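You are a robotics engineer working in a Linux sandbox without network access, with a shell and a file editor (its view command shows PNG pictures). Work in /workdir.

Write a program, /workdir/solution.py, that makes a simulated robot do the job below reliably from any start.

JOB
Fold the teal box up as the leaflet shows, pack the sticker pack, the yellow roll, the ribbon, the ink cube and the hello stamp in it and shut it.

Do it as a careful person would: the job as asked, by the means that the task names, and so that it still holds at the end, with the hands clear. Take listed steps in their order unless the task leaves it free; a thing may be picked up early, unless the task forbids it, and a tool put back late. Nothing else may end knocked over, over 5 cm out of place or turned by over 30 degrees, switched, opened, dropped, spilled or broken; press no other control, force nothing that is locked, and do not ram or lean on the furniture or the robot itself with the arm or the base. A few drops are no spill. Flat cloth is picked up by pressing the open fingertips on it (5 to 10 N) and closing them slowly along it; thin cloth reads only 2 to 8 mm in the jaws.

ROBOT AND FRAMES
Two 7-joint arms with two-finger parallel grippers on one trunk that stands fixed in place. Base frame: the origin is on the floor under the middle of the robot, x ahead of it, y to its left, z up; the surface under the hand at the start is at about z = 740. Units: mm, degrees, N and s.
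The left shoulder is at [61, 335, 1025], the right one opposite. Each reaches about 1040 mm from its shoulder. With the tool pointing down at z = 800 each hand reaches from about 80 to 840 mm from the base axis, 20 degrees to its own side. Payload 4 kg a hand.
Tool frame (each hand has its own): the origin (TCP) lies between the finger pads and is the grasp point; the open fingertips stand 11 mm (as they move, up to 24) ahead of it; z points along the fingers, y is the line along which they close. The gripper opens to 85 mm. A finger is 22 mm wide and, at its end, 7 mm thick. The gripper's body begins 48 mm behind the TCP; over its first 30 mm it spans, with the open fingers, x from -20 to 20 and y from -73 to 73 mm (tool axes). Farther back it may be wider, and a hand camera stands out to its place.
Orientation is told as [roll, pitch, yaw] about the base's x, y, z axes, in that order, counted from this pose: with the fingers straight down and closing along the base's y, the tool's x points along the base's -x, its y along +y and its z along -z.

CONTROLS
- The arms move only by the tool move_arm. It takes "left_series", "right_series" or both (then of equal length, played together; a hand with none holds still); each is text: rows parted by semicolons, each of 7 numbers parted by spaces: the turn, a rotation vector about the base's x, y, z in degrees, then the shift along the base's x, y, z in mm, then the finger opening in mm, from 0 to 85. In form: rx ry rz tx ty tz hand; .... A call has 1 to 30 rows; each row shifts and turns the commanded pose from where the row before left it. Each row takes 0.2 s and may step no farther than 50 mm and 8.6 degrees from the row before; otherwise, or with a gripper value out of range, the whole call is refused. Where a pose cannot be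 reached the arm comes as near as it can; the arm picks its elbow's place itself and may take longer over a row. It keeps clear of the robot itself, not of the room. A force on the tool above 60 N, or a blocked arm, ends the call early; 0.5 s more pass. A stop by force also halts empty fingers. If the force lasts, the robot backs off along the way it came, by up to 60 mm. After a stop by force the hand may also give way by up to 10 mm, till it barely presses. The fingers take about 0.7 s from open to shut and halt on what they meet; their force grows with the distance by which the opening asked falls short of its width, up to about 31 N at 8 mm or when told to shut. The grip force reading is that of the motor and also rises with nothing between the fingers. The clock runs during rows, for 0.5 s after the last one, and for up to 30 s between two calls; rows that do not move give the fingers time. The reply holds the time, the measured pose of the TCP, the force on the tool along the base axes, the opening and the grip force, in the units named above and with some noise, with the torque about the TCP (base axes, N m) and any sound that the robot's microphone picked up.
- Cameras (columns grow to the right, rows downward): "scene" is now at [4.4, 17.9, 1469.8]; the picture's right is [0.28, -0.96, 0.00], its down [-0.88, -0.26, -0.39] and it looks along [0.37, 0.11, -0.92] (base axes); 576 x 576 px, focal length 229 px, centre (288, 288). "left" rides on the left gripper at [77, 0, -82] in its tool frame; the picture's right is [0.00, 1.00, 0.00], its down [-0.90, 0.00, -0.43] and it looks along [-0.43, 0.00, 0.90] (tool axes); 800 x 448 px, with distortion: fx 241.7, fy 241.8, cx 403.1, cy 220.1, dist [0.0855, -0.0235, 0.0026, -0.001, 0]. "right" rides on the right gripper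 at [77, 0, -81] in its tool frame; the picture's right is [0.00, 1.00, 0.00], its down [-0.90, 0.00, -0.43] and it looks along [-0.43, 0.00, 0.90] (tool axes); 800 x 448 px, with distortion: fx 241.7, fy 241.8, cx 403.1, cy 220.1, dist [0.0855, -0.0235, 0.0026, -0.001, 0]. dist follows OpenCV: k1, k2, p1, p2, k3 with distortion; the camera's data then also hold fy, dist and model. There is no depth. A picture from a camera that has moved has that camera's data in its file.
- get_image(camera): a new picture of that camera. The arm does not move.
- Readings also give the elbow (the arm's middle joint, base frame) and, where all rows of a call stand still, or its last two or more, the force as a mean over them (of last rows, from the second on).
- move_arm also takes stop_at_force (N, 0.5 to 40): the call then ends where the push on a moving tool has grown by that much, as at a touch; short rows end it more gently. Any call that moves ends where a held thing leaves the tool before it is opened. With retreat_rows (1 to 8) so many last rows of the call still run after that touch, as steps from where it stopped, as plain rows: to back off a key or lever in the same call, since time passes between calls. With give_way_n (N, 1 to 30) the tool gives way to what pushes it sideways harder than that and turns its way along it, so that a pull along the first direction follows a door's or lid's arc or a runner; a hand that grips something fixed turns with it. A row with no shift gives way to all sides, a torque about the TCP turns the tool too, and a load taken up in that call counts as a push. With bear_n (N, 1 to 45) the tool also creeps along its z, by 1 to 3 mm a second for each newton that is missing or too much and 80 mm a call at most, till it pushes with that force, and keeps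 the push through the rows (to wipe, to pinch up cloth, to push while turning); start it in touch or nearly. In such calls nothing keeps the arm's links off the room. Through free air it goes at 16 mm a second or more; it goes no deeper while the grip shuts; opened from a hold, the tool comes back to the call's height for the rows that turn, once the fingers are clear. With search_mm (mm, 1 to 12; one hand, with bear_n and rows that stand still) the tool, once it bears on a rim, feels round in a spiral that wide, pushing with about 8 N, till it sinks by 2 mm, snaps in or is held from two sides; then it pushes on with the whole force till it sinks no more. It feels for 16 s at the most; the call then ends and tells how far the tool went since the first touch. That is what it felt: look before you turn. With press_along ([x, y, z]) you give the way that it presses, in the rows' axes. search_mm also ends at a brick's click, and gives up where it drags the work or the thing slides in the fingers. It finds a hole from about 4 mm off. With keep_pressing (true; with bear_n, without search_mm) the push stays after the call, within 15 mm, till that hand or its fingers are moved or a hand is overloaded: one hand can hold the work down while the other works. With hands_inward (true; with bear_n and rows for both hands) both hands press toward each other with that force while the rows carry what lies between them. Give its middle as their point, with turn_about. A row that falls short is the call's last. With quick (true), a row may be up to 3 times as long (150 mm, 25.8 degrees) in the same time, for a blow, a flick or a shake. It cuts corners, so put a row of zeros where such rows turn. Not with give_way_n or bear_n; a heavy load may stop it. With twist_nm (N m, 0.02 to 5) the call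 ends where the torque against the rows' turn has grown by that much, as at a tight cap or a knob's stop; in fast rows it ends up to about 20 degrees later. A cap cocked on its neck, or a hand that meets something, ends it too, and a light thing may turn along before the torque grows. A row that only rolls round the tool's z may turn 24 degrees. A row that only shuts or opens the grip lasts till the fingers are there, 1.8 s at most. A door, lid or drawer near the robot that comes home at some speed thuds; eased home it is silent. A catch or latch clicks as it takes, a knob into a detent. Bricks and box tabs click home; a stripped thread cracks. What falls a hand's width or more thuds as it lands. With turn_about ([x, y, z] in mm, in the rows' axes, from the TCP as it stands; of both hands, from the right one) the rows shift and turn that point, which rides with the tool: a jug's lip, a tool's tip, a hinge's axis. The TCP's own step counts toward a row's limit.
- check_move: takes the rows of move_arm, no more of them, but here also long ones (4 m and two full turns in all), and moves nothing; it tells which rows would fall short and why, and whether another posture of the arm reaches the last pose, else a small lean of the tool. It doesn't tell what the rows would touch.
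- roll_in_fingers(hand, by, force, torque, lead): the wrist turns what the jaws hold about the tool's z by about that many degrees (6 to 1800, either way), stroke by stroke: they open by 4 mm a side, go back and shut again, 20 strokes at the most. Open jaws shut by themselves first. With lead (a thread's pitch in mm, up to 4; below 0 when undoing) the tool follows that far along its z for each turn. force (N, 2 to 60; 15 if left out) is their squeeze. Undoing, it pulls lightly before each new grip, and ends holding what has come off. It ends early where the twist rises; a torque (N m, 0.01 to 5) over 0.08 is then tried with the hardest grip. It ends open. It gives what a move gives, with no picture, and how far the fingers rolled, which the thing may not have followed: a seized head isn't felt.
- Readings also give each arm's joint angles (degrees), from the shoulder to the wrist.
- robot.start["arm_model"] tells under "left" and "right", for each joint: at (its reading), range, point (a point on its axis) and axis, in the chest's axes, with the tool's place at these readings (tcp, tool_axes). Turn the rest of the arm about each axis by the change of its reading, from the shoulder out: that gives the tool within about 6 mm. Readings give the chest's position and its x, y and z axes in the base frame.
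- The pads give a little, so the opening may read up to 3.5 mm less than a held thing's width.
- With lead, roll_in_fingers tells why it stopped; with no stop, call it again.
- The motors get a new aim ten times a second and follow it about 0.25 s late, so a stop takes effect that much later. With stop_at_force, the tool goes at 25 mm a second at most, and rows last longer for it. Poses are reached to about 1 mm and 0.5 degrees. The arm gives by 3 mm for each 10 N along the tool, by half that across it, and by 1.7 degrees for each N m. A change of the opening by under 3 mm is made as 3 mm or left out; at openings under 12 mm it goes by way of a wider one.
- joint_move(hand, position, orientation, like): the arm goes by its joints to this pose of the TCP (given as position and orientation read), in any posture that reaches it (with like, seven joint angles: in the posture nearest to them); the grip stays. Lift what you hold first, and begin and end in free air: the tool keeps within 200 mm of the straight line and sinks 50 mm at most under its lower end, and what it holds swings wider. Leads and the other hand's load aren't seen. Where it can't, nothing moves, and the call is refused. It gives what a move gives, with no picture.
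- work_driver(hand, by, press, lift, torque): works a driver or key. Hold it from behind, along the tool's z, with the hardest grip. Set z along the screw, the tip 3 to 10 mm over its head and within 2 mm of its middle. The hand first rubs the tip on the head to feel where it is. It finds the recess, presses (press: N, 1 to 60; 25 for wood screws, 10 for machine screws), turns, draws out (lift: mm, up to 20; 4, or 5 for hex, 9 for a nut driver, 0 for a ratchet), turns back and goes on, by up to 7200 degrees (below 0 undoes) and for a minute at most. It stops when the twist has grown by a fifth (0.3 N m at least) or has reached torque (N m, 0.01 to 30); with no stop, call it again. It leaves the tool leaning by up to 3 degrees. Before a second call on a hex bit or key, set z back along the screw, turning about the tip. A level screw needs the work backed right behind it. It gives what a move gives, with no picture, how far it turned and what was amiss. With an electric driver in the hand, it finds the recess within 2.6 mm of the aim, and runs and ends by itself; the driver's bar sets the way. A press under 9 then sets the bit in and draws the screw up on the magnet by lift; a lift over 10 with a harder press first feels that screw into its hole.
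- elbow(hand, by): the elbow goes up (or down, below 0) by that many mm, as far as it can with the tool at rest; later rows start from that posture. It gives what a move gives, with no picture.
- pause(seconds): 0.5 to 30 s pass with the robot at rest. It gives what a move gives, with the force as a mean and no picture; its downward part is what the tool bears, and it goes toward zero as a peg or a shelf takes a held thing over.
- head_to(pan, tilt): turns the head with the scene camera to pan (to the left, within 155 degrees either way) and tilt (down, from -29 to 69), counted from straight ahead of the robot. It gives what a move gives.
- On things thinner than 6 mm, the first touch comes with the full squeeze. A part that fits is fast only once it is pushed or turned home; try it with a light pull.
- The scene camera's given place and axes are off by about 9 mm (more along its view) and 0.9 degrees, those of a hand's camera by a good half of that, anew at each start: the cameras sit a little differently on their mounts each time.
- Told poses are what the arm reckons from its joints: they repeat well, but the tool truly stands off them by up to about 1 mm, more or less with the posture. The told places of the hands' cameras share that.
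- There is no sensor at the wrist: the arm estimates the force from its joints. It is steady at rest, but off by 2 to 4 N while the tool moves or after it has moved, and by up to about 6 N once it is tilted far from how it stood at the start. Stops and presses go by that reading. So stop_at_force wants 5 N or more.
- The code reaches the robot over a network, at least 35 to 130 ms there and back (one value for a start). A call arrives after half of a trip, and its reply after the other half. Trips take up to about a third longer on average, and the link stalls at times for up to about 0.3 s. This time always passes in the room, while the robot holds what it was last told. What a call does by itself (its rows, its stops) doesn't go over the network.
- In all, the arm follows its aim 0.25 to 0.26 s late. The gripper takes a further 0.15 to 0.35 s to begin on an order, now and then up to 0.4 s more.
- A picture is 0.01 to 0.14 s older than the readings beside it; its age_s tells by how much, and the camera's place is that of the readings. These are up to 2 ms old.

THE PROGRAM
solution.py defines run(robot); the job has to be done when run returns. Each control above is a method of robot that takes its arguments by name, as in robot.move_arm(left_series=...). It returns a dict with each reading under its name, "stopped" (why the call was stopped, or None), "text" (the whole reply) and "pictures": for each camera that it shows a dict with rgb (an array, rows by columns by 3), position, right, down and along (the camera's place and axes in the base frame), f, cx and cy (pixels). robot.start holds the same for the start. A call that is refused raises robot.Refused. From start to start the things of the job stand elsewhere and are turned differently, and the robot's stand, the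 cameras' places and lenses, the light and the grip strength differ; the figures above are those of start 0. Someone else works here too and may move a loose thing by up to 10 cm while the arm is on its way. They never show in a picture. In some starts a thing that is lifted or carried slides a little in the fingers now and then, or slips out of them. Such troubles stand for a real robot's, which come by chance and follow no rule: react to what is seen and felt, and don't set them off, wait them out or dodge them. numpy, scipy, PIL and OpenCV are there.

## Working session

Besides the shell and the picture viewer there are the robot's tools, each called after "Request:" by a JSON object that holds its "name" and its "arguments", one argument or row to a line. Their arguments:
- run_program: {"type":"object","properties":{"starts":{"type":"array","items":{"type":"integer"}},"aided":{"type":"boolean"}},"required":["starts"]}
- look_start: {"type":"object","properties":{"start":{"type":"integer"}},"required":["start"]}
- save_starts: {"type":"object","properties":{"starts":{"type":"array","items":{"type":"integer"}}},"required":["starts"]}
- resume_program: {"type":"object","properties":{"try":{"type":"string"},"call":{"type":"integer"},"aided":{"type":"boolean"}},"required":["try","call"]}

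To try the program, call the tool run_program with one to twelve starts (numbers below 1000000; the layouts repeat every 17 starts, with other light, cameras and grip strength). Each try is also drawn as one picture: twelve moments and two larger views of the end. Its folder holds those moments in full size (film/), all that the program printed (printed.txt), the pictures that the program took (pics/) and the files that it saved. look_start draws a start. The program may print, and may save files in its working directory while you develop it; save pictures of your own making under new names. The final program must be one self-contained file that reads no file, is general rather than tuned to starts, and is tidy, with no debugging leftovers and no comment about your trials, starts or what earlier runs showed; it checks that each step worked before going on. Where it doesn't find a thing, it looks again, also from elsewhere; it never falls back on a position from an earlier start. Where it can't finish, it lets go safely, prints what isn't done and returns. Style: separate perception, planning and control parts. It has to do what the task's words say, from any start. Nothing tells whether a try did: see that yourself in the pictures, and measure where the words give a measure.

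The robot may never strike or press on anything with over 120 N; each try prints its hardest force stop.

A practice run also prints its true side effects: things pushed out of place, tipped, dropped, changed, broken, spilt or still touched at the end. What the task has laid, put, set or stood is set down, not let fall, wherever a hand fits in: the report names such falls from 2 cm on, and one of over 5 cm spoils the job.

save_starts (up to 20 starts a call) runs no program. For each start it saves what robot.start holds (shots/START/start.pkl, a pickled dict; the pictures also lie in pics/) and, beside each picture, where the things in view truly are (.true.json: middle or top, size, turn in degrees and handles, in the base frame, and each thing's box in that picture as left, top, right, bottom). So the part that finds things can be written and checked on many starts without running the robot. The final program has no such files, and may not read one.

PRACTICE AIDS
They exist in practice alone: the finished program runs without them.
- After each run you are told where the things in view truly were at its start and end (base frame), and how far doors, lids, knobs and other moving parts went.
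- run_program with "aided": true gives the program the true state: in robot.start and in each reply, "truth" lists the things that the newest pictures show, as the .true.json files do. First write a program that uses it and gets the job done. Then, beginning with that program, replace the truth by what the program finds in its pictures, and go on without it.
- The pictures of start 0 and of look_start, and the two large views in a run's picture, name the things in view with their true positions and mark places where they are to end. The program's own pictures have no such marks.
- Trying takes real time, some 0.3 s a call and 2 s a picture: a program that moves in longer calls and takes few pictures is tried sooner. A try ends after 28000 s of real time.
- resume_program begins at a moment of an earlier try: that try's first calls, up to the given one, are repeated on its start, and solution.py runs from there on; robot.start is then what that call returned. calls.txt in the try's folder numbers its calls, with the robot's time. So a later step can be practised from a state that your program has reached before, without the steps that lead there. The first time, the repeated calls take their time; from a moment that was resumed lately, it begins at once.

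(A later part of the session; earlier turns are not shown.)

```bash
cd /workdir; cat src/p2_planning.py
```

```text
# ======================================================================================
# Planning
# ======================================================================================
# A pose holds the TCP, the attitude (yaw, lean toward +u, lean toward +v) and the opening, in
# the box frame.  A part that is None stays as it is.

Pose = namedtuple('Pose', 'position attitude width', defaults=(None, None, None))
STILL = Pose()
POINTING_DOWN = np.diag([-1.0, 1.0, -1.0])
SHOULDERS = {LEFT: vec(61, 335, 1025), RIGHT: vec(61, -335, 1025)}
SIGNS = {LEFT: 1, RIGHT: -1}
WRIST_BEHIND_TCP = 310


def tool_axes(attitude):
    yaw, lean_u, lean_v = attitude
    return rotation((-lean_v, lean_u, 0)) @ about_z(yaw) @ POINTING_DOWN


def attitude_of(axes, about_yaw):
    """The attitude of these tool axes, with the yaw within half a turn of `about_yaw`."""
    up = -axes[:, 2]
    leans = math.degrees(math.acos(np.clip(up[2], -1, 1))) * up[:2] / max(np.linalg.norm(up[:2]), 1e-9)
    roll = tool_axes((0, *leans)).T @ axes
    return vec(about_yaw + wrap(-math.degrees(math.atan2(roll[1, 0], roll[0, 0])) - about_yaw), *leans)


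def turned(attitude, angle):
    return vec(attitude[0] + angle, *(about_z(angle)[:2, :2] @ attitude[1:]))


def arm_to(hand, position, attitude):
    """The distance and the bearing from the shoulder to the wrist for a pose in the base frame."""
    arm = position - WRIST_BEHIND_TCP * tool_axes(attitude)[:, 2] - SHOULDERS[hand]
    return np.linalg.norm(arm), math.degrees(math.atan2(arm[1], arm[0]))


def within_reach(hand, box, pose):
    attitude = turned(vec(*pose.attitude), box.yaw)
    distance, bearing = arm_to(hand, box.to_base(pose.position), attitude)
    return 258 < distance < 712 and 30 < SIGNS[hand] * (attitude[0] - bearing) < 310


def tip_ahead(width):
    """How far the fingertips stand ahead of the TCP; they swing on 57.5 mm links."""
    return math.sqrt(57.5 ** 2 - (width / 2 - 5.5) ** 2) - 33


def finger_points(width):
    tip = tip_ahead(width)
    pads = [(x, s * (width / 2 + 7), tip - up) for x in (-11, 11) for s in (-1, 1) for up in range(0, 38, 2)]
    backs = [(x, s * (width / 2 + 13.5), tip - up) for x in (-7.5, 7.5) for s in (-1, 1) for up in range(6, 38, 2)]
    return np.array(pads + backs)


def tips_at(point, attitude, width=0):
    """The middle of the fingertips over a point and their lowest corner at its height."""
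    axes = tool_axes(attitude)
    position = vec(*point) - axes[:, 2] * tip_ahead(width)
    position[2] = point[2] - (finger_points(width) @ axes[2]).min()
    return Pose(position, attitude, width)


def pad_at(point, attitude, facing, width):
    """The lower edge of the pad that faces a direction at a point."""
    axes = tool_axes(attitude)
    edge = vec(0, -np.sign(axes[:, 1] @ facing) * width / 2, tip_ahead(width))
    return Pose(vec(*point) - axes @ edge, attitude, width)


def above(pose, z):
    return pose._replace(position=vec(*pose.position[:2], z))


def nudged(pose, *shift):
    return pose._replace(position=pose.position + vec(*shift))


# ---- folding -------------------------------------------------------------------------

class FlatFold:
    """A panel that lies flat and is raised by its free edge with one pad of an open hand.

    The pad butts against the edge and prises it up by friction until the crease gives.  Then it
    sweeps the panel well past its place, since the card springs back.  All along the hand leans
    `away` from the hand that holds the card down, toed in so that the pad's low corner leads.
    """

    def __init__(self, name, hand, hinge, out, length, yaw, away, leans, sweep, least, slide=0):
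        self.name, self.hand, self.length, self.yaw, self.leans = name, hand, length, yaw, leans
        self.hinge, self.out, self.away = vec(*hinge, 0), vec(*out, 0), vec(*away, 0)
        self.sweep, self.least, self.slide = sweep, least, slide

    def at(self, distance, z, lean=12, progress=0):
        aside = np.interp(progress, (0, 1), self.leans)
        yaw = self.yaw - 3 * (1 - progress) * np.cross(self.away, self.out)[2]
        point = self.hinge + distance * self.out + progress * self.slide * self.away + vec(0, 0, z + 11 * sind(aside))
        return pad_at(point, (yaw, *(lean * self.out + aside * self.away)[:2]), -self.out, 60)

    def ready(self):
        return self.at(self.length + 7, 12, 6)

    def pushing(self, depth):
        return self.at(self.length - depth, -2, 6)

    def prising(self, depth):
        """Up to 40 degrees with the push kept on, then back out."""
        lead = 1.5 - 2.5 * self.out[0]

        def pose(angle, depth, lead):
            radius = self.length - depth
            return self.at(radius * cosd(angle) - lead * sind(angle),
                           0.6 + radius * sind(angle) + lead * cosd(angle), 6)

        up = [pose(angle, depth, lead) for angle in range(0, 41, 4)]
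        down = [pose(30, depth - 4, lead - 2), pose(22, depth - 5, lead / 2 - 2),
                pose(16, depth - 6, lead / 2 - 3), pose(16, -4, 0)]
        return up + [STILL] * 2, down

    def lifting(self):
        rise = [self.at(self.length * cosd(a) - 8, max(2.8, self.length * sind(a) - 7))
                for a in (15, 20, 25, 32, 40, 50, 60)]
        return [self.at(self.length + 5, 2.5), self.at(self.length - 8, 2.5)] + rise

    def on_arc(self, angle):
        radius = self.length - 8
        return self.at(radius * cosd(angle) + 2 * sind(angle), 1.5 + radius * sind(angle) - 2 * cosd(angle),
                       progress=np.clip((angle - 60) / 50, 0, 1))

    def sweeping(self, top):
        return [self.on_arc(angle) for angle in (*range(70, top, 8), top)]

    def leaving(self, top):
        rest = 0.5 * top
        out = self.at(self.length * cosd(rest - 25) + 6, self.length - 6, progress=1)
        watch = nudged(above(out, 125), *(-self.out * 90 * abs(self.out[0])))
        return [self.on_arc(angle) for angle in range(top - 12, int(rest) + 10, -12)] + [out, above(out, 100), watch]

    def choices(self):
        """Where it may come to rest; a side's ears are bent outward on the way."""
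        ears = [name for name, panel in PANELS.items() if panel.parent == self.name]
        return [{self.name: angle, **dict.fromkeys(ears, bend)} for angle in range(0, 113, 4)
                for bend in ((-14, -25, -36) if ears and angle > 60 else (0,))]


class EarFold:
    """An ear of a standing side, swept round into the tray with the shut fingers."""

    def __init__(self, side, end, hand, attitude, sweep, least):
        self.name, self.hand, self.attitude, self.sweep, self.least = f'{side} {end} ear', hand, attitude, sweep, least
        self.side, self.su, self.sv = f'{side} side', (1 if side == 'far' else -1), (1 if end == 'front' else -1)
        self.hinge = vec(88.5 * self.su, PANELS[self.name].point[1], 0)
        self.radius = 40 if end == 'front' else 35

    def at(self, angle, gap=0):
        along = vec(-self.su * sind(angle), self.sv * cosd(angle), 0)
        normal = vec(-self.su * cosd(angle), -self.sv * sind(angle), 0)
        pose = tips_at(self.hinge + self.radius * along + vec(0, 0, 22), self.attitude)
        points = pose.position + finger_points(0) @ tool_axes(self.attitude).T
        return nudged(pose, *(-normal * (((points[points[:, 2] < 45] - self.hinge) @ normal).max() + CARD / 2 + gap)))

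    def ready(self):
        return self.at(-34, 7)

    def sweeping(self, top):
        return [self.at(angle) for angle in (*range(-20, top, 15), top)]

    def leaving(self, top):
        out = self.at(72, 4)
        return [self.at(angle) for angle in range(top - 15, 75, -15)] + [out, above(out, 100)]

    def choices(self, box):
        """Where it may come to rest; its side may sag under the sweep."""
        return [{self.name: angle, self.side: box.angle(self.side) - sag}
                for angle in range(-44, 97, 4) for sag in ((0, 5, 10) if angle > 60 else (0,))]


PARKING = {LEFT: vec(380, 560, TABLE_TOP + 260), RIGHT: vec(380, -560, TABLE_TOP + 260)}
Hold = namedtuple('Hold', 'hand pose')
HOLD_FRONT = Hold(LEFT, tips_at((0, 45, 4), (0, 0, 33)))
HOLD_BACK = Hold(RIGHT, tips_at((0, -45, 4), (-180, 0, -33)))
HOLD_BACK_WALL = Hold(RIGHT, tips_at((0, -106, 4), (-180, 0, -33)))
HOLD_LID = Hold(LEFT, tips_at((-4, -168, 4), (180, -8, 30)))

SIDES = {
    'far': (FlatFold('far side', RIGHT, (86, 0), (1, 0), 45, -270, (0, -1), (8, 16), 172, 76, 30), HOLD_FRONT),
    'near': (FlatFold('near side', LEFT, (-86, 2), (-1, 0), 45, 90, (0, 1), (8, 18), 172, 76, 30), HOLD_BACK),
}
EARS = (
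    (EarFold('far', 'back', RIGHT, (-270, 0, -15), 168, 85), HOLD_FRONT),
    (EarFold('near', 'back', RIGHT, (-270, 15, -15), 168, 85), HOLD_FRONT),
    (EarFold('far', 'front', LEFT, (0, 0, 20), 155, 78), HOLD_BACK),
    (EarFold('near', 'front', LEFT, (0, 0, 15), 155, 78), HOLD_BACK),
)
LID_FOLDS = (
    FlatFold('near wing', RIGHT, (-81, -214), (-1, 0), 38, -270, (0, -1), (12, 18), 172, 92),
    FlatFold('far wing', RIGHT, (81, -214), (1, 0), 38, -270, (0, -1), (12, 18), 172, 92),
    FlatFold('flap', RIGHT, (38, -277), (0, -1), 39, -180, (1, 0), (0, 12), 102, 45),
)

FRONT_EDGE = FlatFold('inner', LEFT, (0, 126.5), (0, 1), 48.5, 0, (1, 0), (0, 0), None, None)
FRONT_WALL = ('front', 'rim', 'inner')
LOCKED_TRAY = {'front': 89.5, 'rim': 81, 'inner': 98, 'far side': 89, 'near side': 89,
               'far front ear': 89.5, 'near front ear': 89.5}
RIM_PRESSER = tips_at((44, 76.5, 48), (-180, 24, -5))


def outer_pad(v, z, lean, width, u=0):
    """The left hand astride the front wall, placed by the pad that is outside the tray."""
    return pad_at((u, v, z), (0, 0, lean), (0, -1, 0), width)


def curling_path():
    """Pushes the free edge of the front wall up and over, so that its creases give."""
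    up = ((181, 2.5), (168, 2.5), (165, 12), (159, 24), (148, 39), (135, 51))
    over = ((118, 56), (102, 57), (86, 55), (72, 51), (62, 46), (58, 41))
    back = ((69, 56), (86, 62), (102, 65), (119, 64), (140, 60), (146, 62))
    return FRONT_EDGE.ready(), *[[outer_pad(v, z, 12, 60) for v, z in part] for part in (up, over, back)]


def raising_path():
    """Gets under the front wall and raises it, where only the creases beyond it have given."""
    under = ((136, 5), (127, 6))
    up = [(81 + 42 * cosd(angle), 1.5 + 42 * sind(angle)) for angle in range(15, 80, 8)]
    back = ((104, 37), (116, 36), (140, 78))
    return outer_pad(165, 8, 30, 60), *[[outer_pad(v, z, 30, 60) for v, z in part] for part in (under, up, back)]


def bending_path(front, slope):
    """Creases the inner wall against the front wall, where only the front wall's crease has given."""
    def inner_pad(front, slope, up, out, width):
        crease = vec(0, 81, CARD / 2) + 52.5 * vec(0, cosd(front), sind(front))
        point = crease + up * vec(0, cosd(slope), sind(slope)) + out * vec(0, sind(slope), -cosd(slope))
        return pad_at(point, (0, 0, 90 - slope), (0, 1, 0), width)

    astride = [inner_pad(front, slope, 8, -20, 40), *[inner_pad(front, slope, 8, -4, 8)] * 4]
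    down = [inner_pad(front + share * (2 - front), slope + share * (116 - slope), 7, 7 * share - 4, 8)
            for share in np.linspace(0.1, 1, 10)]
    back = [inner_pad(angle, 104, 8, -4, 8) for angle in (10, 20, 30)] + [inner_pad(34, 100, 8, -20, 40)] * 3
    return inner_pad(front, slope, 55, -20, 40), astride, down, back + [inner_pad(34, 96, 60, -20, 40)]


def rolling_path():
    """Stands the front wall up and tucks the inner wall down, till both lie between the pads.

    The inner fingertip stays high till the front wall stands, so as not to trap the ears.
    """
    over = ((128, 23, 40, 40), (112, 25, 46, 43), (97, 30, 52, 45), (81, 32, 55, 45), (81, 32, 40, 40),
            (81, 33, 20, 37), (82, 33, 0, 35))
    down = ((83, 26, 0, 30), (83, 20, 0, 24), (83, 14, 0, 20), (83, 8, 0, 16), (83, 8, 0, 9))
    return outer_pad(170, 33, 40, 40, u=-42), *[[outer_pad(*pose, u=-42) for pose in part] for part in (over, down)]


def rocking_path(*leans):
    """Leans the hand that pinches the doubled wall, which shears the inner wall up or down."""
    return [outer_pad(83, 13, lean, 9, u=-42)._replace(width=0) for lean in leans]


def front_choices():
    """How the front wall may rest till it is locked.  It draws the sides up or bears them down."""
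    names = (*FRONT_WALL, 'far side', 'near side')
    cracked = itertools.product((0, 8), (0, 10, 36, 50), (0, 12, 45))
    curled = itertools.product(range(22, 58, 7), (6, 30, 50), (10, 30, 51, 72), (84,), (84,))
    bent = itertools.product((31, 38, 45), (8, 45), (10, 30, 40, 50))
    sagged = [(55, rim, 9, side, side) for rim, side in ((13, 66), (20, 71), (27, 76))]
    return [dict(zip(names, angles)) for angles in (*cracked, *curled, *bent, *sagged)]


def tray_lifter(angle, push):
    """The shut fingertips against the front wall, with the tray tipped up by an angle."""
    normal, up = vec(0, cosd(angle), sind(angle)), vec(0, -sind(angle), cosd(angle))
    point, attitude = vec(0, -81, CARD / 2) + (163.5 - push) * normal + 22 * up, (90, 0, 35 - angle / 9)
    axes = tool_axes(attitude)
    position = point - axes[:, 2] * tip_ahead(0)
    return Pose(position - normal * ((position + finger_points(0) @ axes.T - point) @ normal).min(), attitude, 0)


def on_rim(angle, down=0):
    """The shut fingertips on top of the front wall, with the tray tipped up by an angle."""
    lean = 25 - angle / 4
    v, z = vec(-81, CARD / 2) + 163 * vec(cosd(angle), sind(angle)) + 46.5 * vec(-sind(angle), cosd(angle))
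    return tips_at((0, v - 11 * cosd(lean) * (1 - angle / 60), z - down), (260, 0, lean))


def lid_point(back, lid, distance, out):
    """A point on the lid's middle line, `out` above its middle plane."""
    along, normal = vec(0, -cosd(back + lid), sind(back + lid)), vec(0, -sind(back + lid), -cosd(back + lid))
    return vec(0, -81 - 45 * cosd(back), CARD / 2 + 45 * sind(back)) + distance * along + out * normal


def lid_pusher(back, lid, distance, lean, gap=0):
    """The wide open hand with the back of its front fingertip on the lid."""
    attitude, tip = (-180, 0, -lean), tip_ahead(85)
    axes, normal = tool_axes(attitude), vec(0, -sind(back + lid), -cosd(back + lid))
    finger = np.array([(0, -42.5, tip), (0, -49.5, tip), (0, -56, tip - 6)]) @ axes.T
    position = lid_point(back, lid, distance, CARD / 2 + gap) - finger[1]
    return Pose(position - normal * ((finger - finger[1]) @ normal).min(), attitude, 85)


def braced_pusher(lid, gap=0):
    """The front fingertip on the lid while the rear pad keeps the back wall upright."""
    pose = lid_pusher(90, lid, 85, 98 - lid, gap)
    rear = pose.position + tool_axes(pose.attitude) @ vec(0, 42.5, tip_ahead(85))
    return lid_pusher(90, lid, 85 + (-82.8 - rear[1]) / sind(lid), 98 - lid, gap)


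def lid_path(back, lid):
    """From beside the open lid to half shut."""
    start = lid_pusher(back - 2, lid - 2, 140, 38, gap=14) if lid < 20 else lid_pusher(back - 2, lid - 2, 100, 40, gap=20)
    rising = [lid_pusher(b, lid, np.interp(b, (74, 85, 90), (142, 130, 115)) if lid < 20 else 100, 39)
              for b in (*range(int(back), 88, 6), 90)]
    closing = [lid_pusher(90, a, max(88, 115 - 1.2 * a), 40) for a in range(int(lid) + 5, 50, 5)]
    return start, rising + closing + [braced_pusher(52)]


def flap_pusher(lid, flap):
    """The shut fingertips against the flap's outside, but no lower than the top of the box."""
    slope = lid + flap
    point = lid_point(90, lid, 151, 0) + vec(0, 29 * sind(slope) - CARD / 2 * cosd(slope), 29 * cosd(slope) + CARD / 2 * sind(slope))
    return tips_at((0, point[1] + 11.5, max(52, point[2])), (260, 0, 2))


def lid_choices():
    ajar = [{'back': back, 'lid': lid, 'flap': 62} for back in range(38, 91, 7) for lid in range(0, 85, 7)]
    return ajar + [{'back': 88, 'lid': lid, 'flap': 86} for lid in range(76, 98, 3)]


def headroom(box, choices):
    """A height at which the hands are clear of the box, whichever way it has sprung."""
    top = max(np.vstack(panel_corners(box.folded(angles)))[:, 2].max() for angles in ({}, *choices))
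    return max(200, top - TABLE_TOP + 48)


# ---- where to work -------------------------------------------------------------------

def foot_near(table, y0, y1):
    """The least x of a leaflet's foot between two values of y."""
    points = [point for foot in table.leaflets for point in np.linspace(*foot, 30) if y0 <= point[1] <= y1]
    return min([point[0] for point in points], default=np.inf)


def first_side(box, table):
    """The side with more room at its edge, from the leaflet behind or the table's edge in front."""
    far, near = box.to_base([(131, 0, 0), (-131, 0, 0)])
    far_room = foot_near(table, far[1] - 130, far[1] + 60) - far[0] - 42
    return 'far' if far_room > min(20, near[0] - table.near - 22) else 'near'


def work_place(box, table, things, front_room):
    """A place within both arms' reach that leaves `front_room` (u, v pairs) free of the things."""
    x = min(max(425, table.near + 152), foot_near(table, -570, -90) - 180)
    y = -240 - 0.4 * max(0, 425 - x)
    for thing in things:
        for point in thing.outline():
            y = min([y] + [point[1] - v for u, v in front_room if abs(point[0] - x) < u + 8])
    return box.moved(x, max(y, table.right + 341), 0)


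ROOM_TO_FOLD = ((20, 208), (90, 188), (150, 150))
ROOM_TO_TIP = ((20, 125), (95, 100))


def sliding_path(box, goal, grip, obstacles):
    """Places through which the box is slid by its point `grip` with the least rubbing on things."""
    outline = box.from_base(np.vstack(panel_corners(box)))
    outline = np.vstack([np.linspace(a, b, 8) for a, b in zip(outline, np.roll(outline, -1, 0))])

    def clearance_along(path):
        gaps = []
        for a, b in zip([box] + path, path):
            for share in np.linspace(0.1, 1, 10):
                yaw = a.yaw + share * (b.yaw - a.yaw)
                held = (1 - share) * a.to_base(grip) + share * b.to_base(grip)
                points = (outline - grip) @ about_z(yaw).T + held
                gaps.append(np.linalg.norm(points[:, None, :2] - obstacles[:, :2], axis=2).min(initial=15))
        return sum(gaps) / len(gaps) + min(gaps)

    backed_off = [[box.moved(*box.to_base((0, -back, 0))[:2], box.yaw), goal] for back in (25, 50)]
    return max([[goal]] + backed_off, key=lambda path: clearance_along(path) - 0.5 * len(path))


# ---- packing -------------------------------------------------------------------------

# A slot is a thing as it is to lie in the box frame; the fingers close across its yaw.

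SLOTS = {
    'sticker pack': (32, 25, 0),
    'yellow roll': (-16, -41, 60),
    'ribbon': (-46, 0, 153),
    'ink cube': (-44, 44, 90),
    'hello stamp': (47, -32, 90),
}
BEARINGS = np.array([(cosd(angle), sind(angle)) for angle in range(0, 360, 3)])
FLOOR = vec(73, 66, 73, 70)        # toward +u, +v, -u and -v: clear of where the wings and the flap go
WALLS = vec(84.5, 72, 84.5, 77.5)
PLAY = 3.5
FINGER = np.array([(-11, 0), (11, 0), (11, 7), (8, 13.5), (-8, 13.5), (-11, 7)])
Transfer = namedtuple('Transfer', 'hand grasp place')


def in_box_frame(thing, box):
    u, v, z = box.from_base(thing[1:4])
    return thing._replace(x=u, y=v, z=z, yaw=thing.yaw - box.yaw)


def extent(outline):
    """How far an outline reaches toward each of the bearings."""
    return (outline @ BEARINGS.T).max(0)


def lane_between(first, second):
    """The width of the widest straight lane between two extents."""
    return -(first + np.roll(second, len(BEARINGS) // 2)).min()


def room_within(bounds, reach):
    return bounds - reach[::len(BEARINGS) // 4]


def is_packed(thing, box):
    return room_within(FLOOR, extent(in_box_frame(thing, box).outline())).min() >= 0


def packing_gaps(slots, taken):
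    """The gaps that things and fingers keep when the slots are filled one after another."""
    taken, gaps = list(taken), []
    for slot in slots:
        body, finger = extent(slot.outline()), FINGER + vec(0, slot.kind.width / 2 + PLAY)
        fingers = [extent(s * finger @ about_z(slot.yaw)[:2, :2].T + vec(slot.x, slot.y)) for s in (1, -1)]
        gaps += [*room_within(FLOOR + 1.5, body), *room_within(WALLS + 1.5, np.maximum(*fingers))]
        gaps += [lane_between(part, neighbour) for part in (body, *fingers) for neighbour in taken]
        taken.append(body)
    return np.array(gaps)


def spread_out(slots, taken):
    """The least gap and the slots, shifted till they leave as much room as they can."""
    def shifted(shifts):
        return [slot._replace(x=slot.x + du, y=slot.y + dv, yaw=wrap(slot.yaw + 2 * turn * slot.kind.round, 180))
                for slot, (du, dv, turn) in zip(slots, shifts.reshape(-1, 3))]

    def crowding(shifts):
        return logsumexp(-packing_gaps(shifted(shifts), taken)) + 1e-4 * shifts @ shifts

    best = shifted(minimize(crowding, np.zeros(3 * len(slots)), method='SLSQP', options={'maxiter': 25, 'eps': 1e-3}).x)
    return packing_gaps(best, taken).min(), best


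def free_slots(queue, packed):
    """Slots for the first thing of the queue, those first that leave the rest of it most room."""
    taken, chance = [extent(thing.outline()) for thing in packed], np.random.default_rng(0)

    def laid(places):
        return spread_out([thing._replace(x=u, y=v, z=CARD, yaw=yaw) for thing, (u, v, yaw) in zip(queue, places)], taken)

    usual = laid(SLOTS[thing.name] for thing in queue)
    if usual[0] > 4.5:
        yield usual[1][0]
    layouts = [usual] + [laid((*chance.uniform(-50, 50, 2), chance.choice((0, 90))) for _ in queue) for _ in range(40)]
    yield from (slots[0] for gap, slots in sorted(layouts, reverse=True)[:8] if gap > 2)
    if len(queue) > 1:
        yield from free_slots(queue[:1], packed)


def thing_points(thing):
    """Points on a thing's top, close along its outline."""
    outline, middle = thing.outline(), vec(thing.x, thing.y)
    outline = np.vstack([np.linspace(a, b, math.ceil(math.dist(a, b) / 3), endpoint=False)
                         for a, b in zip(outline, np.roll(outline, -1, 0))])
    points = np.vstack([outline] + [middle + share * (outline[::3] - middle) for share in (0.75, 0.5, 0.2)])
    return np.c_[points, np.full(len(points), thing.z + thing.kind.height)]


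def leaflet_points(table):
    points = [vec(*point, TABLE_TOP) + vec(LEAFLET_SLOPE * height + behind, 0, height)
              for foot in table.leaflets for point in np.linspace(*foot, 36)
              for height in np.linspace(10, LEAFLET_HEIGHT, 9) for behind in (-6, 40 * (height > 250))]
    return np.array(points).reshape(-1, 3)


def box_points(box):
    points = np.vstack([placed(box.frames(), EDGE_PANEL, EDGE_PLACE + vec(0, 0, face)) for face in (0, CARD)])
    return points[points[:, 2] > TABLE_TOP + 25]


def gripper_points(width):
    """The outline of the hand, level by level, in its tool frame."""
    def block(x0, x1, y0, y1, up):
        corners = np.array([(x0, y0), (x1, y0), (x1, y1), (x0, y1)])
        sides = [np.linspace(a, b, 2 + int(np.abs(b - a).max() / (4 if up < 10 else 12)))
                 for a, b in zip(corners, np.roll(corners, -1, 0))]
        return [(x, y, tip_ahead(width) - up) for x, y in np.vstack(sides)]

    half, knuckle, points = width / 2, 63 + 15 * width / 85, []
    for s in (1, -1):
        points += block(-11, 11, s * half, s * (half + 7), 0) + block(-8, 8, s * half, s * (half + 13.5), 6)
        points += block(-14, 14, s * half, s * (half + 21), 42) + block(-19, 19, s * half, s * knuckle, 52)
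    points += block(-42, 42, -30, 30, 90) + block(-57, 105, -22, 22, 95) + block(-47, 90, -55, 55, 155)
    return np.array(points)


def clearance(pose, obstacles, most=30):
    """The least level distance from the hand, coming down to a pose, to anything that high."""
    points = pose.position + gripper_points(pose.width) @ tool_axes(pose.attitude).T
    near = obstacles[np.linalg.norm(obstacles[:, :2] - pose.position[:2], axis=1) < 170]
    gaps = np.linalg.norm(points[:, None, :2] - near[:, :2], axis=2)
    return gaps[points[:, None, 2] < near[:, 2] + 3].min(initial=most)


def overflight(start, end, obstacles):
    """Poses along the line from start to end, raised where the hand would not clear the obstacles."""
    count = 1 + int(max(math.dist(start.position, end.position) / 40, math.dist(start.attitude, end.attitude) / 20))
    poses = [Pose(p, a, end.width) for p, a in zip(np.linspace(start.position, end.position, count + 1),
                                                   np.linspace(start.attitude, end.attitude, count + 1))]
    hand, needs = gripper_points(60)[::3], []
    for pose in poses:
        points = pose.position + hand @ tool_axes(pose.attitude).T
        over = np.linalg.norm(points[:, None, :2] - obstacles[:, :2], axis=2) < 22
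        needs.append(pose.position[2] + (obstacles[:, 2] + 22 - points[:, None, 2])[over].max(initial=-500))
    ridge = np.minimum(np.maximum.accumulate(needs), np.maximum.accumulate(needs[::-1])[::-1])
    path = [above(pose, max(pose.position[2], z)) for pose, z in zip(poses, ridge)]
    return path if any(ridge > [pose.position[2] for pose in poses]) else []


def grip_pose(thing, yaw, lean, play):
    """The hand round a thing's upper part, leaning about its closing line, with `play` at each pad."""
    point = thing.x, thing.y, thing.z + max(8, thing.kind.height - 12) - 11 * sind(abs(lean))
    return tips_at(point, turned(vec(0, lean, 0), yaw), thing.kind.width)._replace(width=thing.kind.width + 2 * play)


def plan_transfer(thing, slot, box, obstacles):
    """The hand and the poses with which a thing is best taken and set in its slot, or None."""
    obstacles, thing, kind = box.from_base(obstacles), in_box_frame(thing, box), thing.kind
    period = 15 if kind.round else 90 if kind.length == kind.width else 180
    options = []
    for hand, lean, end in itertools.product(HANDS, (0, 10, -10, 20, -20), slot.yaw + np.arange(-360, 361, 180)):
        place = grip_pose(slot, end, lean, PLAY)
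        room = clearance(place, obstacles, 4.5) if within_reach(hand, box, above(place, 90)) else 0
        if room < 2.5:
            continue
        for yaw, play in itertools.product(wrap(thing.yaw, period) + np.arange(-360, 361, period), (11, 5)):
            cost = abs(yaw - end) / 90 + abs(lean) / 4 + 6 * (hand == RIGHT) - play / 2 - 3 * room
            options.append((cost, Transfer(hand, grip_pose(thing, yaw, lean, play), place)))
    best, found = np.inf, None
    for cost, transfer in sorted(options, key=lambda option: option[0]):
        if cost - 18 > best:
            break
        if all(within_reach(transfer.hand, box, pose) for pose in (transfer.grasp, above(transfer.grasp, 130))):
            room = clearance(transfer.grasp, obstacles, 18)
            if room > 2.5 and cost - room < best:
                best, found = cost - room, transfer
    return found


def way_out(pose, box, table):
    """The pose drawn back toward the robot till the hand can turn freely of the leaflets."""
    point = box.to_base(pose.position)
    point[0] = min(point[0], foot_near(table, point[1] - 260, point[1] + 130) - 115)
    return pose._replace(position=box.from_base(point))


def carrying_path(transfer, box, table):
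    """Low over the table, then just over the wall."""
    grasp, place = transfer.grasp._replace(width=None), transfer.place._replace(width=None)
    high = nudged(place, 0, 0, 52)
    path = [nudged(grasp, 0, 0, 36)]
    path.append(way_out(path[0], box, table))
    shares = np.linspace(0, 1, 30)[:, None]
    line = path[1].position * (1 - shares) + above(high, path[1].position[2]).position * shares
    clear = np.flatnonzero(line[:, 1] > 170)
    if len(clear):
        share = shares[clear[-1]]
        path.append(Pose(line[clear[-1]], grasp.attitude * (1 - share) + place.attitude * share))
    if min(pose.position[1] for pose in path) < 150:
        path = [above(pose, high.position[2]) for pose in path]
    return path + [above(path[-1], high.position[2]), high]
```

```bash
cd /workdir; cat src/p0_model.py; cat dev/hook.py; cat lg.sh sum.sh l2.sh
```

```text
"""Folds the teal mailer box, packs five things in it and shuts it.

Lengths are in mm, angles in degrees, forces in N.  The box frame has its origin on the table
under the middle of the box's base; v points to the front wall, u to the far side and z up.
"""
import itertools
import math
import re
from collections import namedtuple

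import cv2
import numpy as np
from scipy.optimize import minimize
from scipy.spatial.transform import Rotation
from scipy.special import logsumexp

LEFT, RIGHT = 'left', 'right'
HANDS = (LEFT, RIGHT)
TABLE_TOP = 740.0


class Setback(Exception):
    """A try at a step went wrong; the step may be tried again."""


class Failure(Exception):
    """A step cannot be done."""


def vec(*values):
    return np.array(values, float)


def sind(angle):
    return math.sin(math.radians(angle))


def cosd(angle):
    return math.cos(math.radians(angle))


def wrap(angle, period=360):
    return (angle + period / 2) % period - period / 2


def rotation(vector):
    """The matrix of a rotation vector in degrees."""
    return cv2.Rodrigues(np.radians(np.asarray(vector, float)))[0]


def about_z(angle):
    return rotation((0, 0, angle))


def other(hand):
    return LEFT if hand == RIGHT else RIGHT


# ======================================================================================
# The box
# ======================================================================================

CARD = 3.0
Panel = namedtuple('Panel', 'parent point axis outline')


def _panels():
    """Each panel of the flat blank: its hinge on its parent and its convex outline."""
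    def span(half, v0, v1):
        return [(-half, v0), (half, v0), (half, v1), (-half, v1)]

    panels = {
        'base': Panel(None, None, None, span(86, -81, 81)),
        'front': Panel('base', (0, 81), (1, 0, 0), span(87.2, 81, 126.5)),
        'rim': Panel('front', (0, 126.5), (1, 0, 0), span(83, 126.5, 133.5)),
        'inner': Panel('rim', (0, 133.5), (1, 0, 0), [(-82.8, 133.5), (82.8, 133.5), (80, 176), (-80, 176)]),
        'back': Panel('base', (0, -81), (-1, 0, 0), span(86, -126, -81)),
        'lid': Panel('back', (0, -126), (-1, 0, 0), span(81, -277, -126)),
        'flap': Panel('lid', (0, -277), (-1, 0, 0), [(-65.4, -315.4), (65.4, -315.4), (77.8, -277), (-77.8, -277)]),
    }
    for side, s in (('far', 1), ('near', -1)):
        def mirrored(*outline):
            return [(s * u, v) for u, v in outline][::s]

        panels[side + ' side'] = Panel('base', (86 * s, 0), (0, -s, 0), mirrored(
            (86, -79), (130.9, -79), (130.9, 77.5), (86, 77.5)))
        panels[side + ' front ear'] = Panel(side + ' side', (0, 77.5), (1, 0, 0), mirrored(
            (89, 77.5), (128.5, 77.5), (128.5, 117.2), (118.6, 136.9), (89, 136.9)))
        panels[side + ' back ear'] = Panel(side + ' side', (0, -79), (-1, 0, 0), mirrored(
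            (89.4, -130.3), (118.8, -130.3), (129.2, -110.3), (129.2, -79), (89.4, -79)))
        panels[side + ' wing'] = Panel('lid', (81 * s, 0), (0, -s, 0), mirrored(
            (81, -273), (118.6, -257.7), (118.6, -173.3), (107.5, -152), (93.8, -136.8), (81, -132)))
        panels[side + ' tab'] = Panel('inner', (0, 176), (1, 0, 0), mirrored(
            (30, 176), (63, 176), (63, 179), (30, 179)))
    return panels


PANELS = _panels()


class Box(namedtuple('Box', 'x y yaw angles on_lid rigid', defaults=({}, False, ()))):
    """Where the box is on the table and how far each crease is folded.

    With `on_lid`, the back wall and the lid lie on the table and the tray is tipped up instead.
    The creases named in `rigid` are locked and need no measuring.
    """

    @property
    def origin(self):
        return vec(self.x, self.y, TABLE_TOP)

    def moved(self, x, y, yaw):
        return self._replace(x=x, y=y, yaw=yaw)

    def folded(self, angles):
        return self._replace(angles={**self.angles, **angles})

    def angle(self, name):
        return self.angles.get(name, 0.0)

    def to_base(self, points):
        return np.asarray(points, float) @ about_z(self.yaw).T + self.origin

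    def from_base(self, points):
        return (np.asarray(points, float) - self.origin) @ about_z(self.yaw)

    def distance_to(self, box):
        """How far the box's front and back ends lie from those of another place, at most."""
        ends = [(0, 150, 0), (0, -200, 0)]
        return np.linalg.norm(self.to_base(ends) - box.to_base(ends), axis=1).max()

    def frames(self):
        """For each panel, the turn and the shift that take it from the flat blank to its place."""
        def hinged(frame, panel, angle):
            fold, point = rotation(vec(*panel.axis) * angle), vec(*panel.point, CARD / 2)
            return frame[0] @ fold, frame[0] @ (point - fold @ point) + frame[1]

        frames = {'base': hinged((about_z(self.yaw), self.origin), PANELS['back'], -self.angle('back') * self.on_lid)}
        for name, panel in PANELS.items():
            if panel.parent:
                frames[name] = hinged(frames[panel.parent], panel, self.angle(name))
        return np.array([f[0] for f in frames.values()]), np.array([f[1] for f in frames.values()])


# ---- practice hook ----
import pickle as _pk, sys as _sys, traceback as _tb
np.set_printoptions(suppress=True, precision=1, linewidth=200)
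_RESUME = None
_STOP_AFTER = None
_WATCH = ()
_N = {'left side': 'far side', 'right side': 'near side', 'left front ear': 'far front ear', 'left back ear': 'far back ear', 'right front ear': 'near front ear',
      'right back ear': 'near back ear', 'front wall': 'front', 'wall top': 'rim', 'inner wall': 'inner', 'back wall': 'back', 'lid': 'lid', 'lid flap': 'flap',
      'left lid wing': 'far wing', 'right lid wing': 'near wing'}
class _Log:
    def __init__(s, robot):
        s.robot, s.start, s.Refused, s.n, s.t, s.truth, s.f, s.npic = robot, robot.start, robot.Refused, 0, 0, {}, open('log.txt', 'w'), 0
        s.states = {}
    def dump(s):
        job = s.job
        s.states[s.n] = (s.n, s.step, dict(settled=dict(job.settled), fallen=set(job.fallen), lifted=set(job.lifted), mounts=job.mounts, clutter=job.clutter, table=job.table and tuple(job.table), things={n: tuple(t) for n, t in job.things.items()},
                         hold=next((k for k, v in globals().items() if k.startswith('HOLD_') and v is job.hold), None), box=tuple(job.box), aims={h: tuple(a) for h, a in job.arms.aims.items()}))
    def say(s, *a): print('%d t%.0f' % (s.n, s.t), *a, file=s.f, flush=True)
    def __getattr__(s, name):
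        def call(**k):
            r = getattr(s.robot, name)(**k); s.n += 1; s.t = r.get('time', s.t)
            for t in (r.get('truth') or []): s.truth[t['name']] = t
            fr = _sys._getframe(1)
            while fr.f_code.co_name in ('move', 'go', 'shift', 'settle', 'view', '<listcomp>'): fr = fr.f_back
            if name == 'move_arm':
                heard = re.search(r'heard:[^\n]*', r['text'])
                s.say('  .', fr.f_code.co_name, fr.f_lineno, *['%s %s F%s w%.1f' % (h[0], s.job.box.from_base(r[h+'_position']).round(), (vec(*r[h+'_ft_force']) @ about_z(s.job.box.yaw)).round(), r[h+'_width']) for h in HANDS],
                      'j%d,%d' % tuple(r[h+'_joint angles'][5] for h in HANDS), s.job.angles(*_WATCH), heard.group(0) if heard else '', r['stopped'] or '', ' '.join(l for l in r['text'].splitlines() if 'out of reach' in l or 'joint angles' in l) if 'out of reach' in r['text'] else '')
            else: s.npic += name == 'get_image'; s.say('  .', name, k, 'pic', s.npic)
            s.dump()
            return r
        return call
def _dev(robot):
    log = _Log(robot); job = Job(log); log.job = job
    mb = measure_box
    def measure_box2(views, box, choices=()):
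        b = mb(views, box, choices); T = log.truth
        out = ['M', *['%.2f' % agreement([v], b) for v in views], 'all %.2f' % agreement(views, b), vec(*b[:3])]
        if 'teal box' in T:
            t = T['teal box']; c = (b.frames()[0][0] @ vec(0, 0, 1.5)+b.frames()[1][0])
            out += ['err', vec(c[0]-t['centre'][0], c[1]-t['centre'][1], wrap(b.yaw-t['yaw']-180))]
        for k, n in _N.items():
            t = T.get('teal box '+k, {}).get('now')
            if n in b.angles or (t and abs(t) > 3): out.append('%s %.0f/%s' % (''.join(w[0] for w in n.split()) if ' ' in n else n, b.angle(n), '?' if t is None else '%.0f' % t))
        log.say(*out)
        _pk.dump(dict(npic=log.npic, cams=[v.camera for v in views], box=tuple(box), choices=list(choices), out=tuple(b), mounts=job.mounts,
                      truth={n: T.get('teal box '+k, {}).get('now') for k, n in _N.items()}), open('m%03d.pkl' % log.n, 'wb'))
        return b
    globals()['measure_box'] = measure_box2
    ft = find_things
    def find_things2(view, table, box, around=None, fallen=()):
        things = ft(view, table, box, around, fallen); out = []
        for n, t in things.items():
            tr = log.truth.get(n)
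            out.append("%s %s" % (n.split()[-1]+"_SIDE"*t.on_side, np.r_[box.from_base((t.x, t.y, 0))[:2], t.yaw-box.yaw]) + (' e%s' % vec(t.x-tr['centre'][0], t.y-tr['centre'][1], 0 if t.kind.round else wrap(t.yaw-tr['yaw'], 90)) if tr else ''))
        log.say('T', view.camera, *out); return things
    globals()['find_things'] = find_things2
    globals()['print'] = lambda *a, **k: (__import__('builtins').print(*a, **k), None if 'file' in k else log.say('!!', *a))
    steps = job.steps(); log.step = 0
    def angles(*names): return ' '.join('%s=%.1f' % (n, log.truth.get('teal box '+k, {}).get('now', -99)) for k, n in _N.items() if n in names)
    job.log, job.angles = log, angles
    if _RESUME:
        log.n, log.step, state = _pk.load(open(_RESUME, 'rb'))
        job.box = Box(*state['box'][:5]); job.box = job.box.folded(LOCKED_TRAY)._replace(rigid=tuple(LOCKED_TRAY)) if log.step > 3 else job.box; job.settled = {'far back ear': 88, 'near back ear': 88} if log.step > 2 else state.get('settled', {}); job.lifted = state.get('lifted', set(list(SLOTS)[:max(0, log.step-7)])); job.fallen = state.get('fallen', set()); job.arms.aims = {h: Pose(*a) for h, a in state['aims'].items()}
        job.mounts, job.clutter, job.table = state['mounts'], state['clutter'], Table(*state['table'])
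        job.things = {n: Thing(*t) for n, t in state['things'].items()}
        job.hold = state['hold'] and globals()[state['hold']]
    try:
        if 'experiment' in globals():
            if not experiment(job, job.arms): return
        for i, (name, step) in list(enumerate(steps))[log.step:]:
            log.step = i; log.dump(); log.say('=====', i, name)
            try: step()
            except (Failure, Setback) as p:
                print('Stopped at', name, p); job.give_up(); return
            if i == _STOP_AFTER: break
        print('done t=%.0f' % log.t)
    finally:
        log.dump(); _pk.dump(log.states, open('states.pkl', 'wb'))
run = _dev
#!/bin/bash
# lg.sh run [all] [from] [to]
f=$(ls -d /workdir/runs/$1*/ | tail -1)log.txt
if [ "$2" = all ]; then awk -v a=${3:-0} -v b=${4:-9999} '$1>=a && $1<=b' $f | grep -v get_image | sed 's/\. / /g; s/\.\]/]/g; s/  */ /g; s/\[ /[/g; s/-0\([] ]\)/0\1/g'; else grep -v '^[0-9]* t[0-9]*   \.' $f | awk -v a=${3:-0} -v b=${4:-9999} '$1>=a && $1<=b' | sed 's/  */ /g; s/\[ /[/g'; fi | cut -c1-${W:-260}
#!/bin/bash
# sum.sh run-prefix : step times, setbacks, last measure
for d in /workdir/runs/$1*/; do echo "## $(basename $d)"; awk '/=====/{printf "%s@%s ", $4, $1} END{print ""}' $d/log.txt; grep '!!' $d/log.txt | cut -c1-170; grep ' M ' $d/log.txt | tail -1 | sed 's/  */ /g; s/.*err/err/' | cut -c1-220; done
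#!/bin/bash
# l2.sh [run] : left hand only log of newest (or given) run
r=${1:-$(ls runs | tail -1)}; W=400 ./lg.sh $r all ${2:-0} ${3:-999} | sed 's/ r \[[^]]*\] F\[[^]]*\] w[0-9.]*//; s/near side/ns/; s/near front ear/nfe/; s/far side/fs/; s/^\([0-9]*\) t[0-9]* /\1 /; s/; the commanded.*//' | cut -c1-${C:-170}
```

```bash
cd /workdir; W=230 ./lg.sh 080_start69 all 305 350; ls runs/080_start69; cat runs/080_start69/printed.txt | tail
```

```text
305 t736 pick 1929 l [269 315 32] F[1 0 -2] w55.2 r [-56 -324 260] F[0 0 1] w0.0 j62,67 near side=88.7 near front ear=89.6 front=89.4 rim=79.9 inner=99.0 
306 t738 pick 1931 l [270 315 32] F[2 0 -2] w32.8 r [-56 -324 260] F[0 0 1] w0.0 j62,67 near side=88.7 near front ear=89.6 front=89.4 rim=79.9 inner=99.0 
307 t739 place 1941 l [269 315 68] F[1 0 -1] w32.8 r [-56 -324 260] F[0 -1 1] w0.0 j66,67 near side=88.7 near front ear=89.6 front=89.4 rim=79.9 inner=99.0 
308 t744 fly 1418 l [-44 44 86] F[2 -1 -1] w32.8 r [-56 -324 260] F[0 0 2] w0.0 j62,67 near side=88.7 near front ear=89.6 front=89.4 rim=79.9 inner=99.0 
309 t744 M 0.79 all 0.79 [409.8 -232.5 4.5] err [-0.2 0.5 0.5] fs 89/89 ns 89/89 ffe 90/90 fbe 88/87 nfe 90/90 nbe 88/91 front 90/89 rim 81/80 inner 98/99 back 39/39 flap 53/54 fw 90/92 nw 91/91
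310 t746 place 1947 l [-45 44 86] F[2 -1 -1] w32.8 r [-55 -324 260] F[0 0 2] w0.0 j62,67 near side=88.7 near front ear=89.6 front=89.4 rim=79.9 inner=99.0 
311 t748 place 1948 l [-44 44 35] F[2 0 2] w32.8 r [-55 -324 260] F[0 0 2] w0.0 j56,67 near side=88.7 near front ear=89.6 front=89.4 rim=79.9 inner=99.0 
312 t751 unload 1955 l [-44 44 35] F[2 0 -2] w40.0 r [-55 -324 260] F[0 0 2] w0.0 j56,67 near side=88.7 near front ear=89.6 front=89.4 rim=79.9 inner=99.0 
313 t752 unload 1956 l [-45 44 90] F[2 -1 -2] w40.0 r [-55 -324 260] F[0 0 2] w0.0 j62,67 near side=88.7 near front ear=89.6 front=89.4 rim=79.9 inner=99.0 
314 t756 fly 1418 l [-44 -1 150] F[2 0 0] w85.2 r [-55 -324 260] F[0 0 2] w0.0 j75,67 near side=88.7 near front ear=89.6 front=89.4 rim=79.9 inner=99.0 
315 t756 M 0.87 all 0.87 [409.6 -232.4 4.7] err [-0.4 0.6 0.7] fs 89/89 ns 89/89 ffe 90/90 fbe 89/87 nfe 90/90 nbe 89/91 front 90/89 rim 81/80 inner 98/99 back 39/39 flap 53/54 fw 90/92 nw 91/91
315 t756 T left ribbon [-47.5 0 -4.7] e[-1.7 0.7 0 ] cube [-44.5 43 -90.2] e[-0.2 -0.2 0.5] roll [-18.1 -41.1 -4.7] e[-1.1 0.2 0 ] pack [31.9 21.7 -0.2] e[-1.4 0.9 0.5]
315 t756 ===== 11 packing the hello stamp
316 t761 fly 1418 l [21 437 106] F[2 -1 -1] w52.4 r [-56 -324 260] F[1 -2 3] w0.0 j22,67 near side=88.7 near front ear=89.6 front=89.4 rim=79.9 inner=99.0 
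317 t761 T left stamp [25.3 434.6 -3.2] e[-1.6 0.8 1.5]
318 t763 fly 1418 l [22 434 106] F[2 0 0] w52.4 r [-56 -324 260] F[1 -2 3] w0.0 j22,67 near side=88.7 near front ear=89.6 front=89.4 rim=79.9 inner=99.0 
319 t764 pick 1928 l [22 434 60] F[1 0 -2] w52.4 r [-56 -324 260] F[1 -1 3] w0.0 j12,67 near side=88.7 near front ear=89.6 front=89.4 rim=79.9 inner=99.0 
320 t766 pick 1929 l [22 435 32] F[2 0 -1] w52.4 r [-56 -324 260] F[1 -1 3] w0.0 j6,67 near side=88.7 near front ear=89.6 front=89.4 rim=79.9 inner=99.0 
321 t768 pick 1931 l [22 435 32] F[1 0 -1] w30.4 r [-56 -324 260] F[1 -1 3] w0.0 j6,67 near side=88.7 near front ear=89.6 front=89.4 rim=79.9 inner=99.0 
322 t769 place 1941 l [21 435 67] F[3 -1 -2] w30.4 r [-56 -324 260] F[1 -1 3] w0.0 j14,67 near side=88.7 near front ear=89.6 front=89.4 rim=79.9 inner=99.0 
323 t773 fly 1418 l [46 -33 86] F[3 -2 -2] w30.0 r [-56 -324 260] F[0 0 2] w0.0 j64,67 near side=88.7 near front ear=89.6 front=89.4 rim=79.9 inner=99.0 
324 t773 M 0.04 all 0.04 [408.9 -231.5 5.2] err [14.9 133.5 19.2] fs 89/89 ns 89/89 ffe 90/90 fbe 88/87 nfe 90/90 nbe 88/91 front 90/89 rim 81/80 inner 98/99 back 39/39 flap 53/54 fw 90/92 nw 91/91
324 t773 !! packing the hello stamp: the box is not where it was
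325 t777 put_back 1964 l [22 435 51] F[2 -1 -2] w30.0 r [-56 -324 260] F[1 -1 2] w0.0 j10,67 near side=88.7 near front ear=89.6 front=89.4 rim=79.9 inner=99.0 
326 t779 put_back 1966 l [22 434 42] F[2 0 0] w30.0 r [-56 -324 260] F[1 0 1] w0.0 j9,67 near side=88.7 near front ear=89.6 front=89.4 rim=79.9 inner=99.0 stopped in row 2 (left hand): the force on the tool changed by as much as w
327 t780 unload 1955 l [22 434 42] F[2 0 -1] w51.6 r [-56 -324 260] F[1 0 1] w0.0 j9,67 near side=88.7 near front ear=89.6 front=89.4 rim=79.9 inner=99.0 
328 t782 unload 1956 l [21 434 90] F[2 1 -4] w51.6 r [-56 -324 260] F[1 0 1] w0.0 j18,67 near side=88.7 near front ear=89.6 front=89.4 rim=79.9 inner=99.0 
329 t784 release 1611 l [21 434 210] F[3 -1 -2] w51.6 r [-56 -324 260] F[0 0 2] w0.0 j44,67 near side=88.7 near front ear=89.6 front=89.4 rim=79.9 inner=99.0 
330 t786 fly 1418 l [0 150 210] F[2 0 0] w0.0 r [-1 -170 210] F[1 1 2] w0.0 j69,57 near side=88.7 near front ear=89.6 front=89.4 rim=79.9 inner=99.0 
332 t786 M 0.06 0.02 all 0.04 [407.7 -232.8 4.3] err [13.7 132.2 18.3] fs 89/89 ns 89/89 ffe 90/90 fbe 88/87 nfe 90/90 nbe 88/91 front 90/89 rim 81/80 inner 98/99 back 39/38 flap 53/54 fw 90/92 nw 91/90
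333 t792 fly 1418 l [34 794 259] F[2 0 -2] w0.0 r [0 -170 210] F[0 -1 2] w0.0 j67,57 near side=88.7 near front ear=89.6 front=89.4 rim=79.9 inner=99.0 
334 t794 fly 1418 l [34 793 260] F[0 0 -1] w0.0 r [-57 -325 260] F[0 1 1] w0.0 j67,67 near side=88.7 near front ear=89.6 front=89.4 rim=79.9 inner=99.0 
336 t800 fly 1418 l [-1 151 210] F[2 1 0] w0.0 r [0 -170 210] F[0 1 0] w0.0 j98,57 near side=88.7 near front ear=89.6 front=89.4 rim=79.9 inner=99.0 
338 t800 M 0.42 0.20 all 0.30 [383.6 -407.1 -13.6] err [-10.4 -42.1 0.4] fs 89/89 ns 89/89 ffe 90/90 fbe 88/87 nfe 90/90 nbe 88/91 front 90/89 rim 81/80 inner 98/99 back 37/38 flap 53/54 fw 91/92 nw 92/90
339 t806 fly 1418 l [-191 951 259] F[2 1 -3] w0.0 r [0 -170 210] F[1 1 0] w0.0 j67,57 near side=88.7 near front ear=89.6 front=89.4 rim=79.9 inner=99.0 
340 t808 fly 1418 l [-191 951 259] F[1 1 -3] w0.0 r [22 -150 260] F[1 1 0] w0.0 j67,67 near side=88.7 near front ear=89.6 front=89.4 rim=79.9 inner=99.0 
341 t809 head_to {'pan': 0, 'tilt': 62} pic 80
343 t814 fly 1418 l [-1 149 211] F[1 1 -2] w0.0 r [0 -170 210] F[0 0 2] w0.0 j89,56 near side=88.7 near front ear=89.6 front=89.4 rim=79.9 inner=99.0 
345 t814 M 0.85 0.85 all 0.87 [394.1 -365.4 -13.8] err [0.1 -0.4 0.2] fs 89/89 ns 89/89 ffe 90/90 fbe 89/87 nfe 90/90 nbe 90/91 front 90/89 rim 81/80 inner 98/99 back 37/38 flap 54/54 fw 92/92 nw 91/90
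346 t817 fly 1418 l [1 151 211] F[1 1 -2] w0.0 r [33 -192 259] F[0 -1 1] w0.0 j89,67 near side=88.7 near front ear=89.6 front=89.4 rim=79.9 inner=99.0 
347 t819 fly 1418 l [-33 49 169] F[2 0 -2] w85.2 r [32 -192 260] F[0 0 2] w0.0 j103,67 near side=88.7 near front ear=89.6 front=89.4 rim=79.9 inner=99.0 left_joint angles: [63.8, 74.2, -2.5, 1.2, 2.6, 103.9, -63.9] left hand out o
348 t821 fly 1418 l [-35 45 166] F[2 1 -1] w85.2 r [32 -192 260] F[0 0 2] w0.0 j103,67 near side=88.7 near front ear=89.6 front=89.4 rim=79.9 inner=99.0 left_joint angles: [64.2, 74.5, -2.4, 1.2, 2.6, 103.4, -64.3] left hand out o
348 t821 !! Stopped at packing the hello stamp a pose was out of reach
349 t822 release 1611 l [-36 46 181] F[1 1 -2] w85.2 r [32 -192 260] F[0 0 2] w0.0 j103,67 near side=88.7 near front ear=89.6 front=89.4 rim=79.9 inner=99.0 left_joint angles: [64.2, 72.8, -0.7, 2.3, 1.0, 103.5, -64.3] left hand o
350 t824 release 1611 l [-37 47 188] F[2 0 -1] w85.2 r [32 -192 260] F[0 0 2] w0.0 j104,67 near side=88.7 near front ear=89.6 front=89.4 rim=79.9 inner=99.0 left_joint angles: [64.2, 72.7, -0.7, 1.2, 0.9, 104.7, -64.2] left hand o
calls.txt
film
film.png
log.txt
m014.pkl
m021.pkl
m033.pkl
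m043.pkl
m046.pkl
m051.pkl
m063.pkl
m068.pkl
m075.pkl
m080.pkl
m087.pkl
m094.pkl
m099.pkl
m105.pkl
m110.pkl
m117.pkl
m130.pkl
m155.pkl
m160.pkl
m166.pkl
m173.pkl
m179.pkl
m186.pkl
m198.pkl
m211.pkl
m224.pkl
m236.pkl
m243.pkl
m248.pkl
m254.pkl
m264.pkl
m270.pkl
m279.pkl
m285.pkl
m294.pkl
m300.pkl
m309.pkl
m315.pkl
m324.pkl
m332.pkl
m338.pkl
m345.pkl
pics
printed.txt
solution.py
states.pkl
packing the hello stamp: the box is not where it was
Stopped at packing the hello stamp a pose was out of reach
drawing back: a pose was out of reach
```

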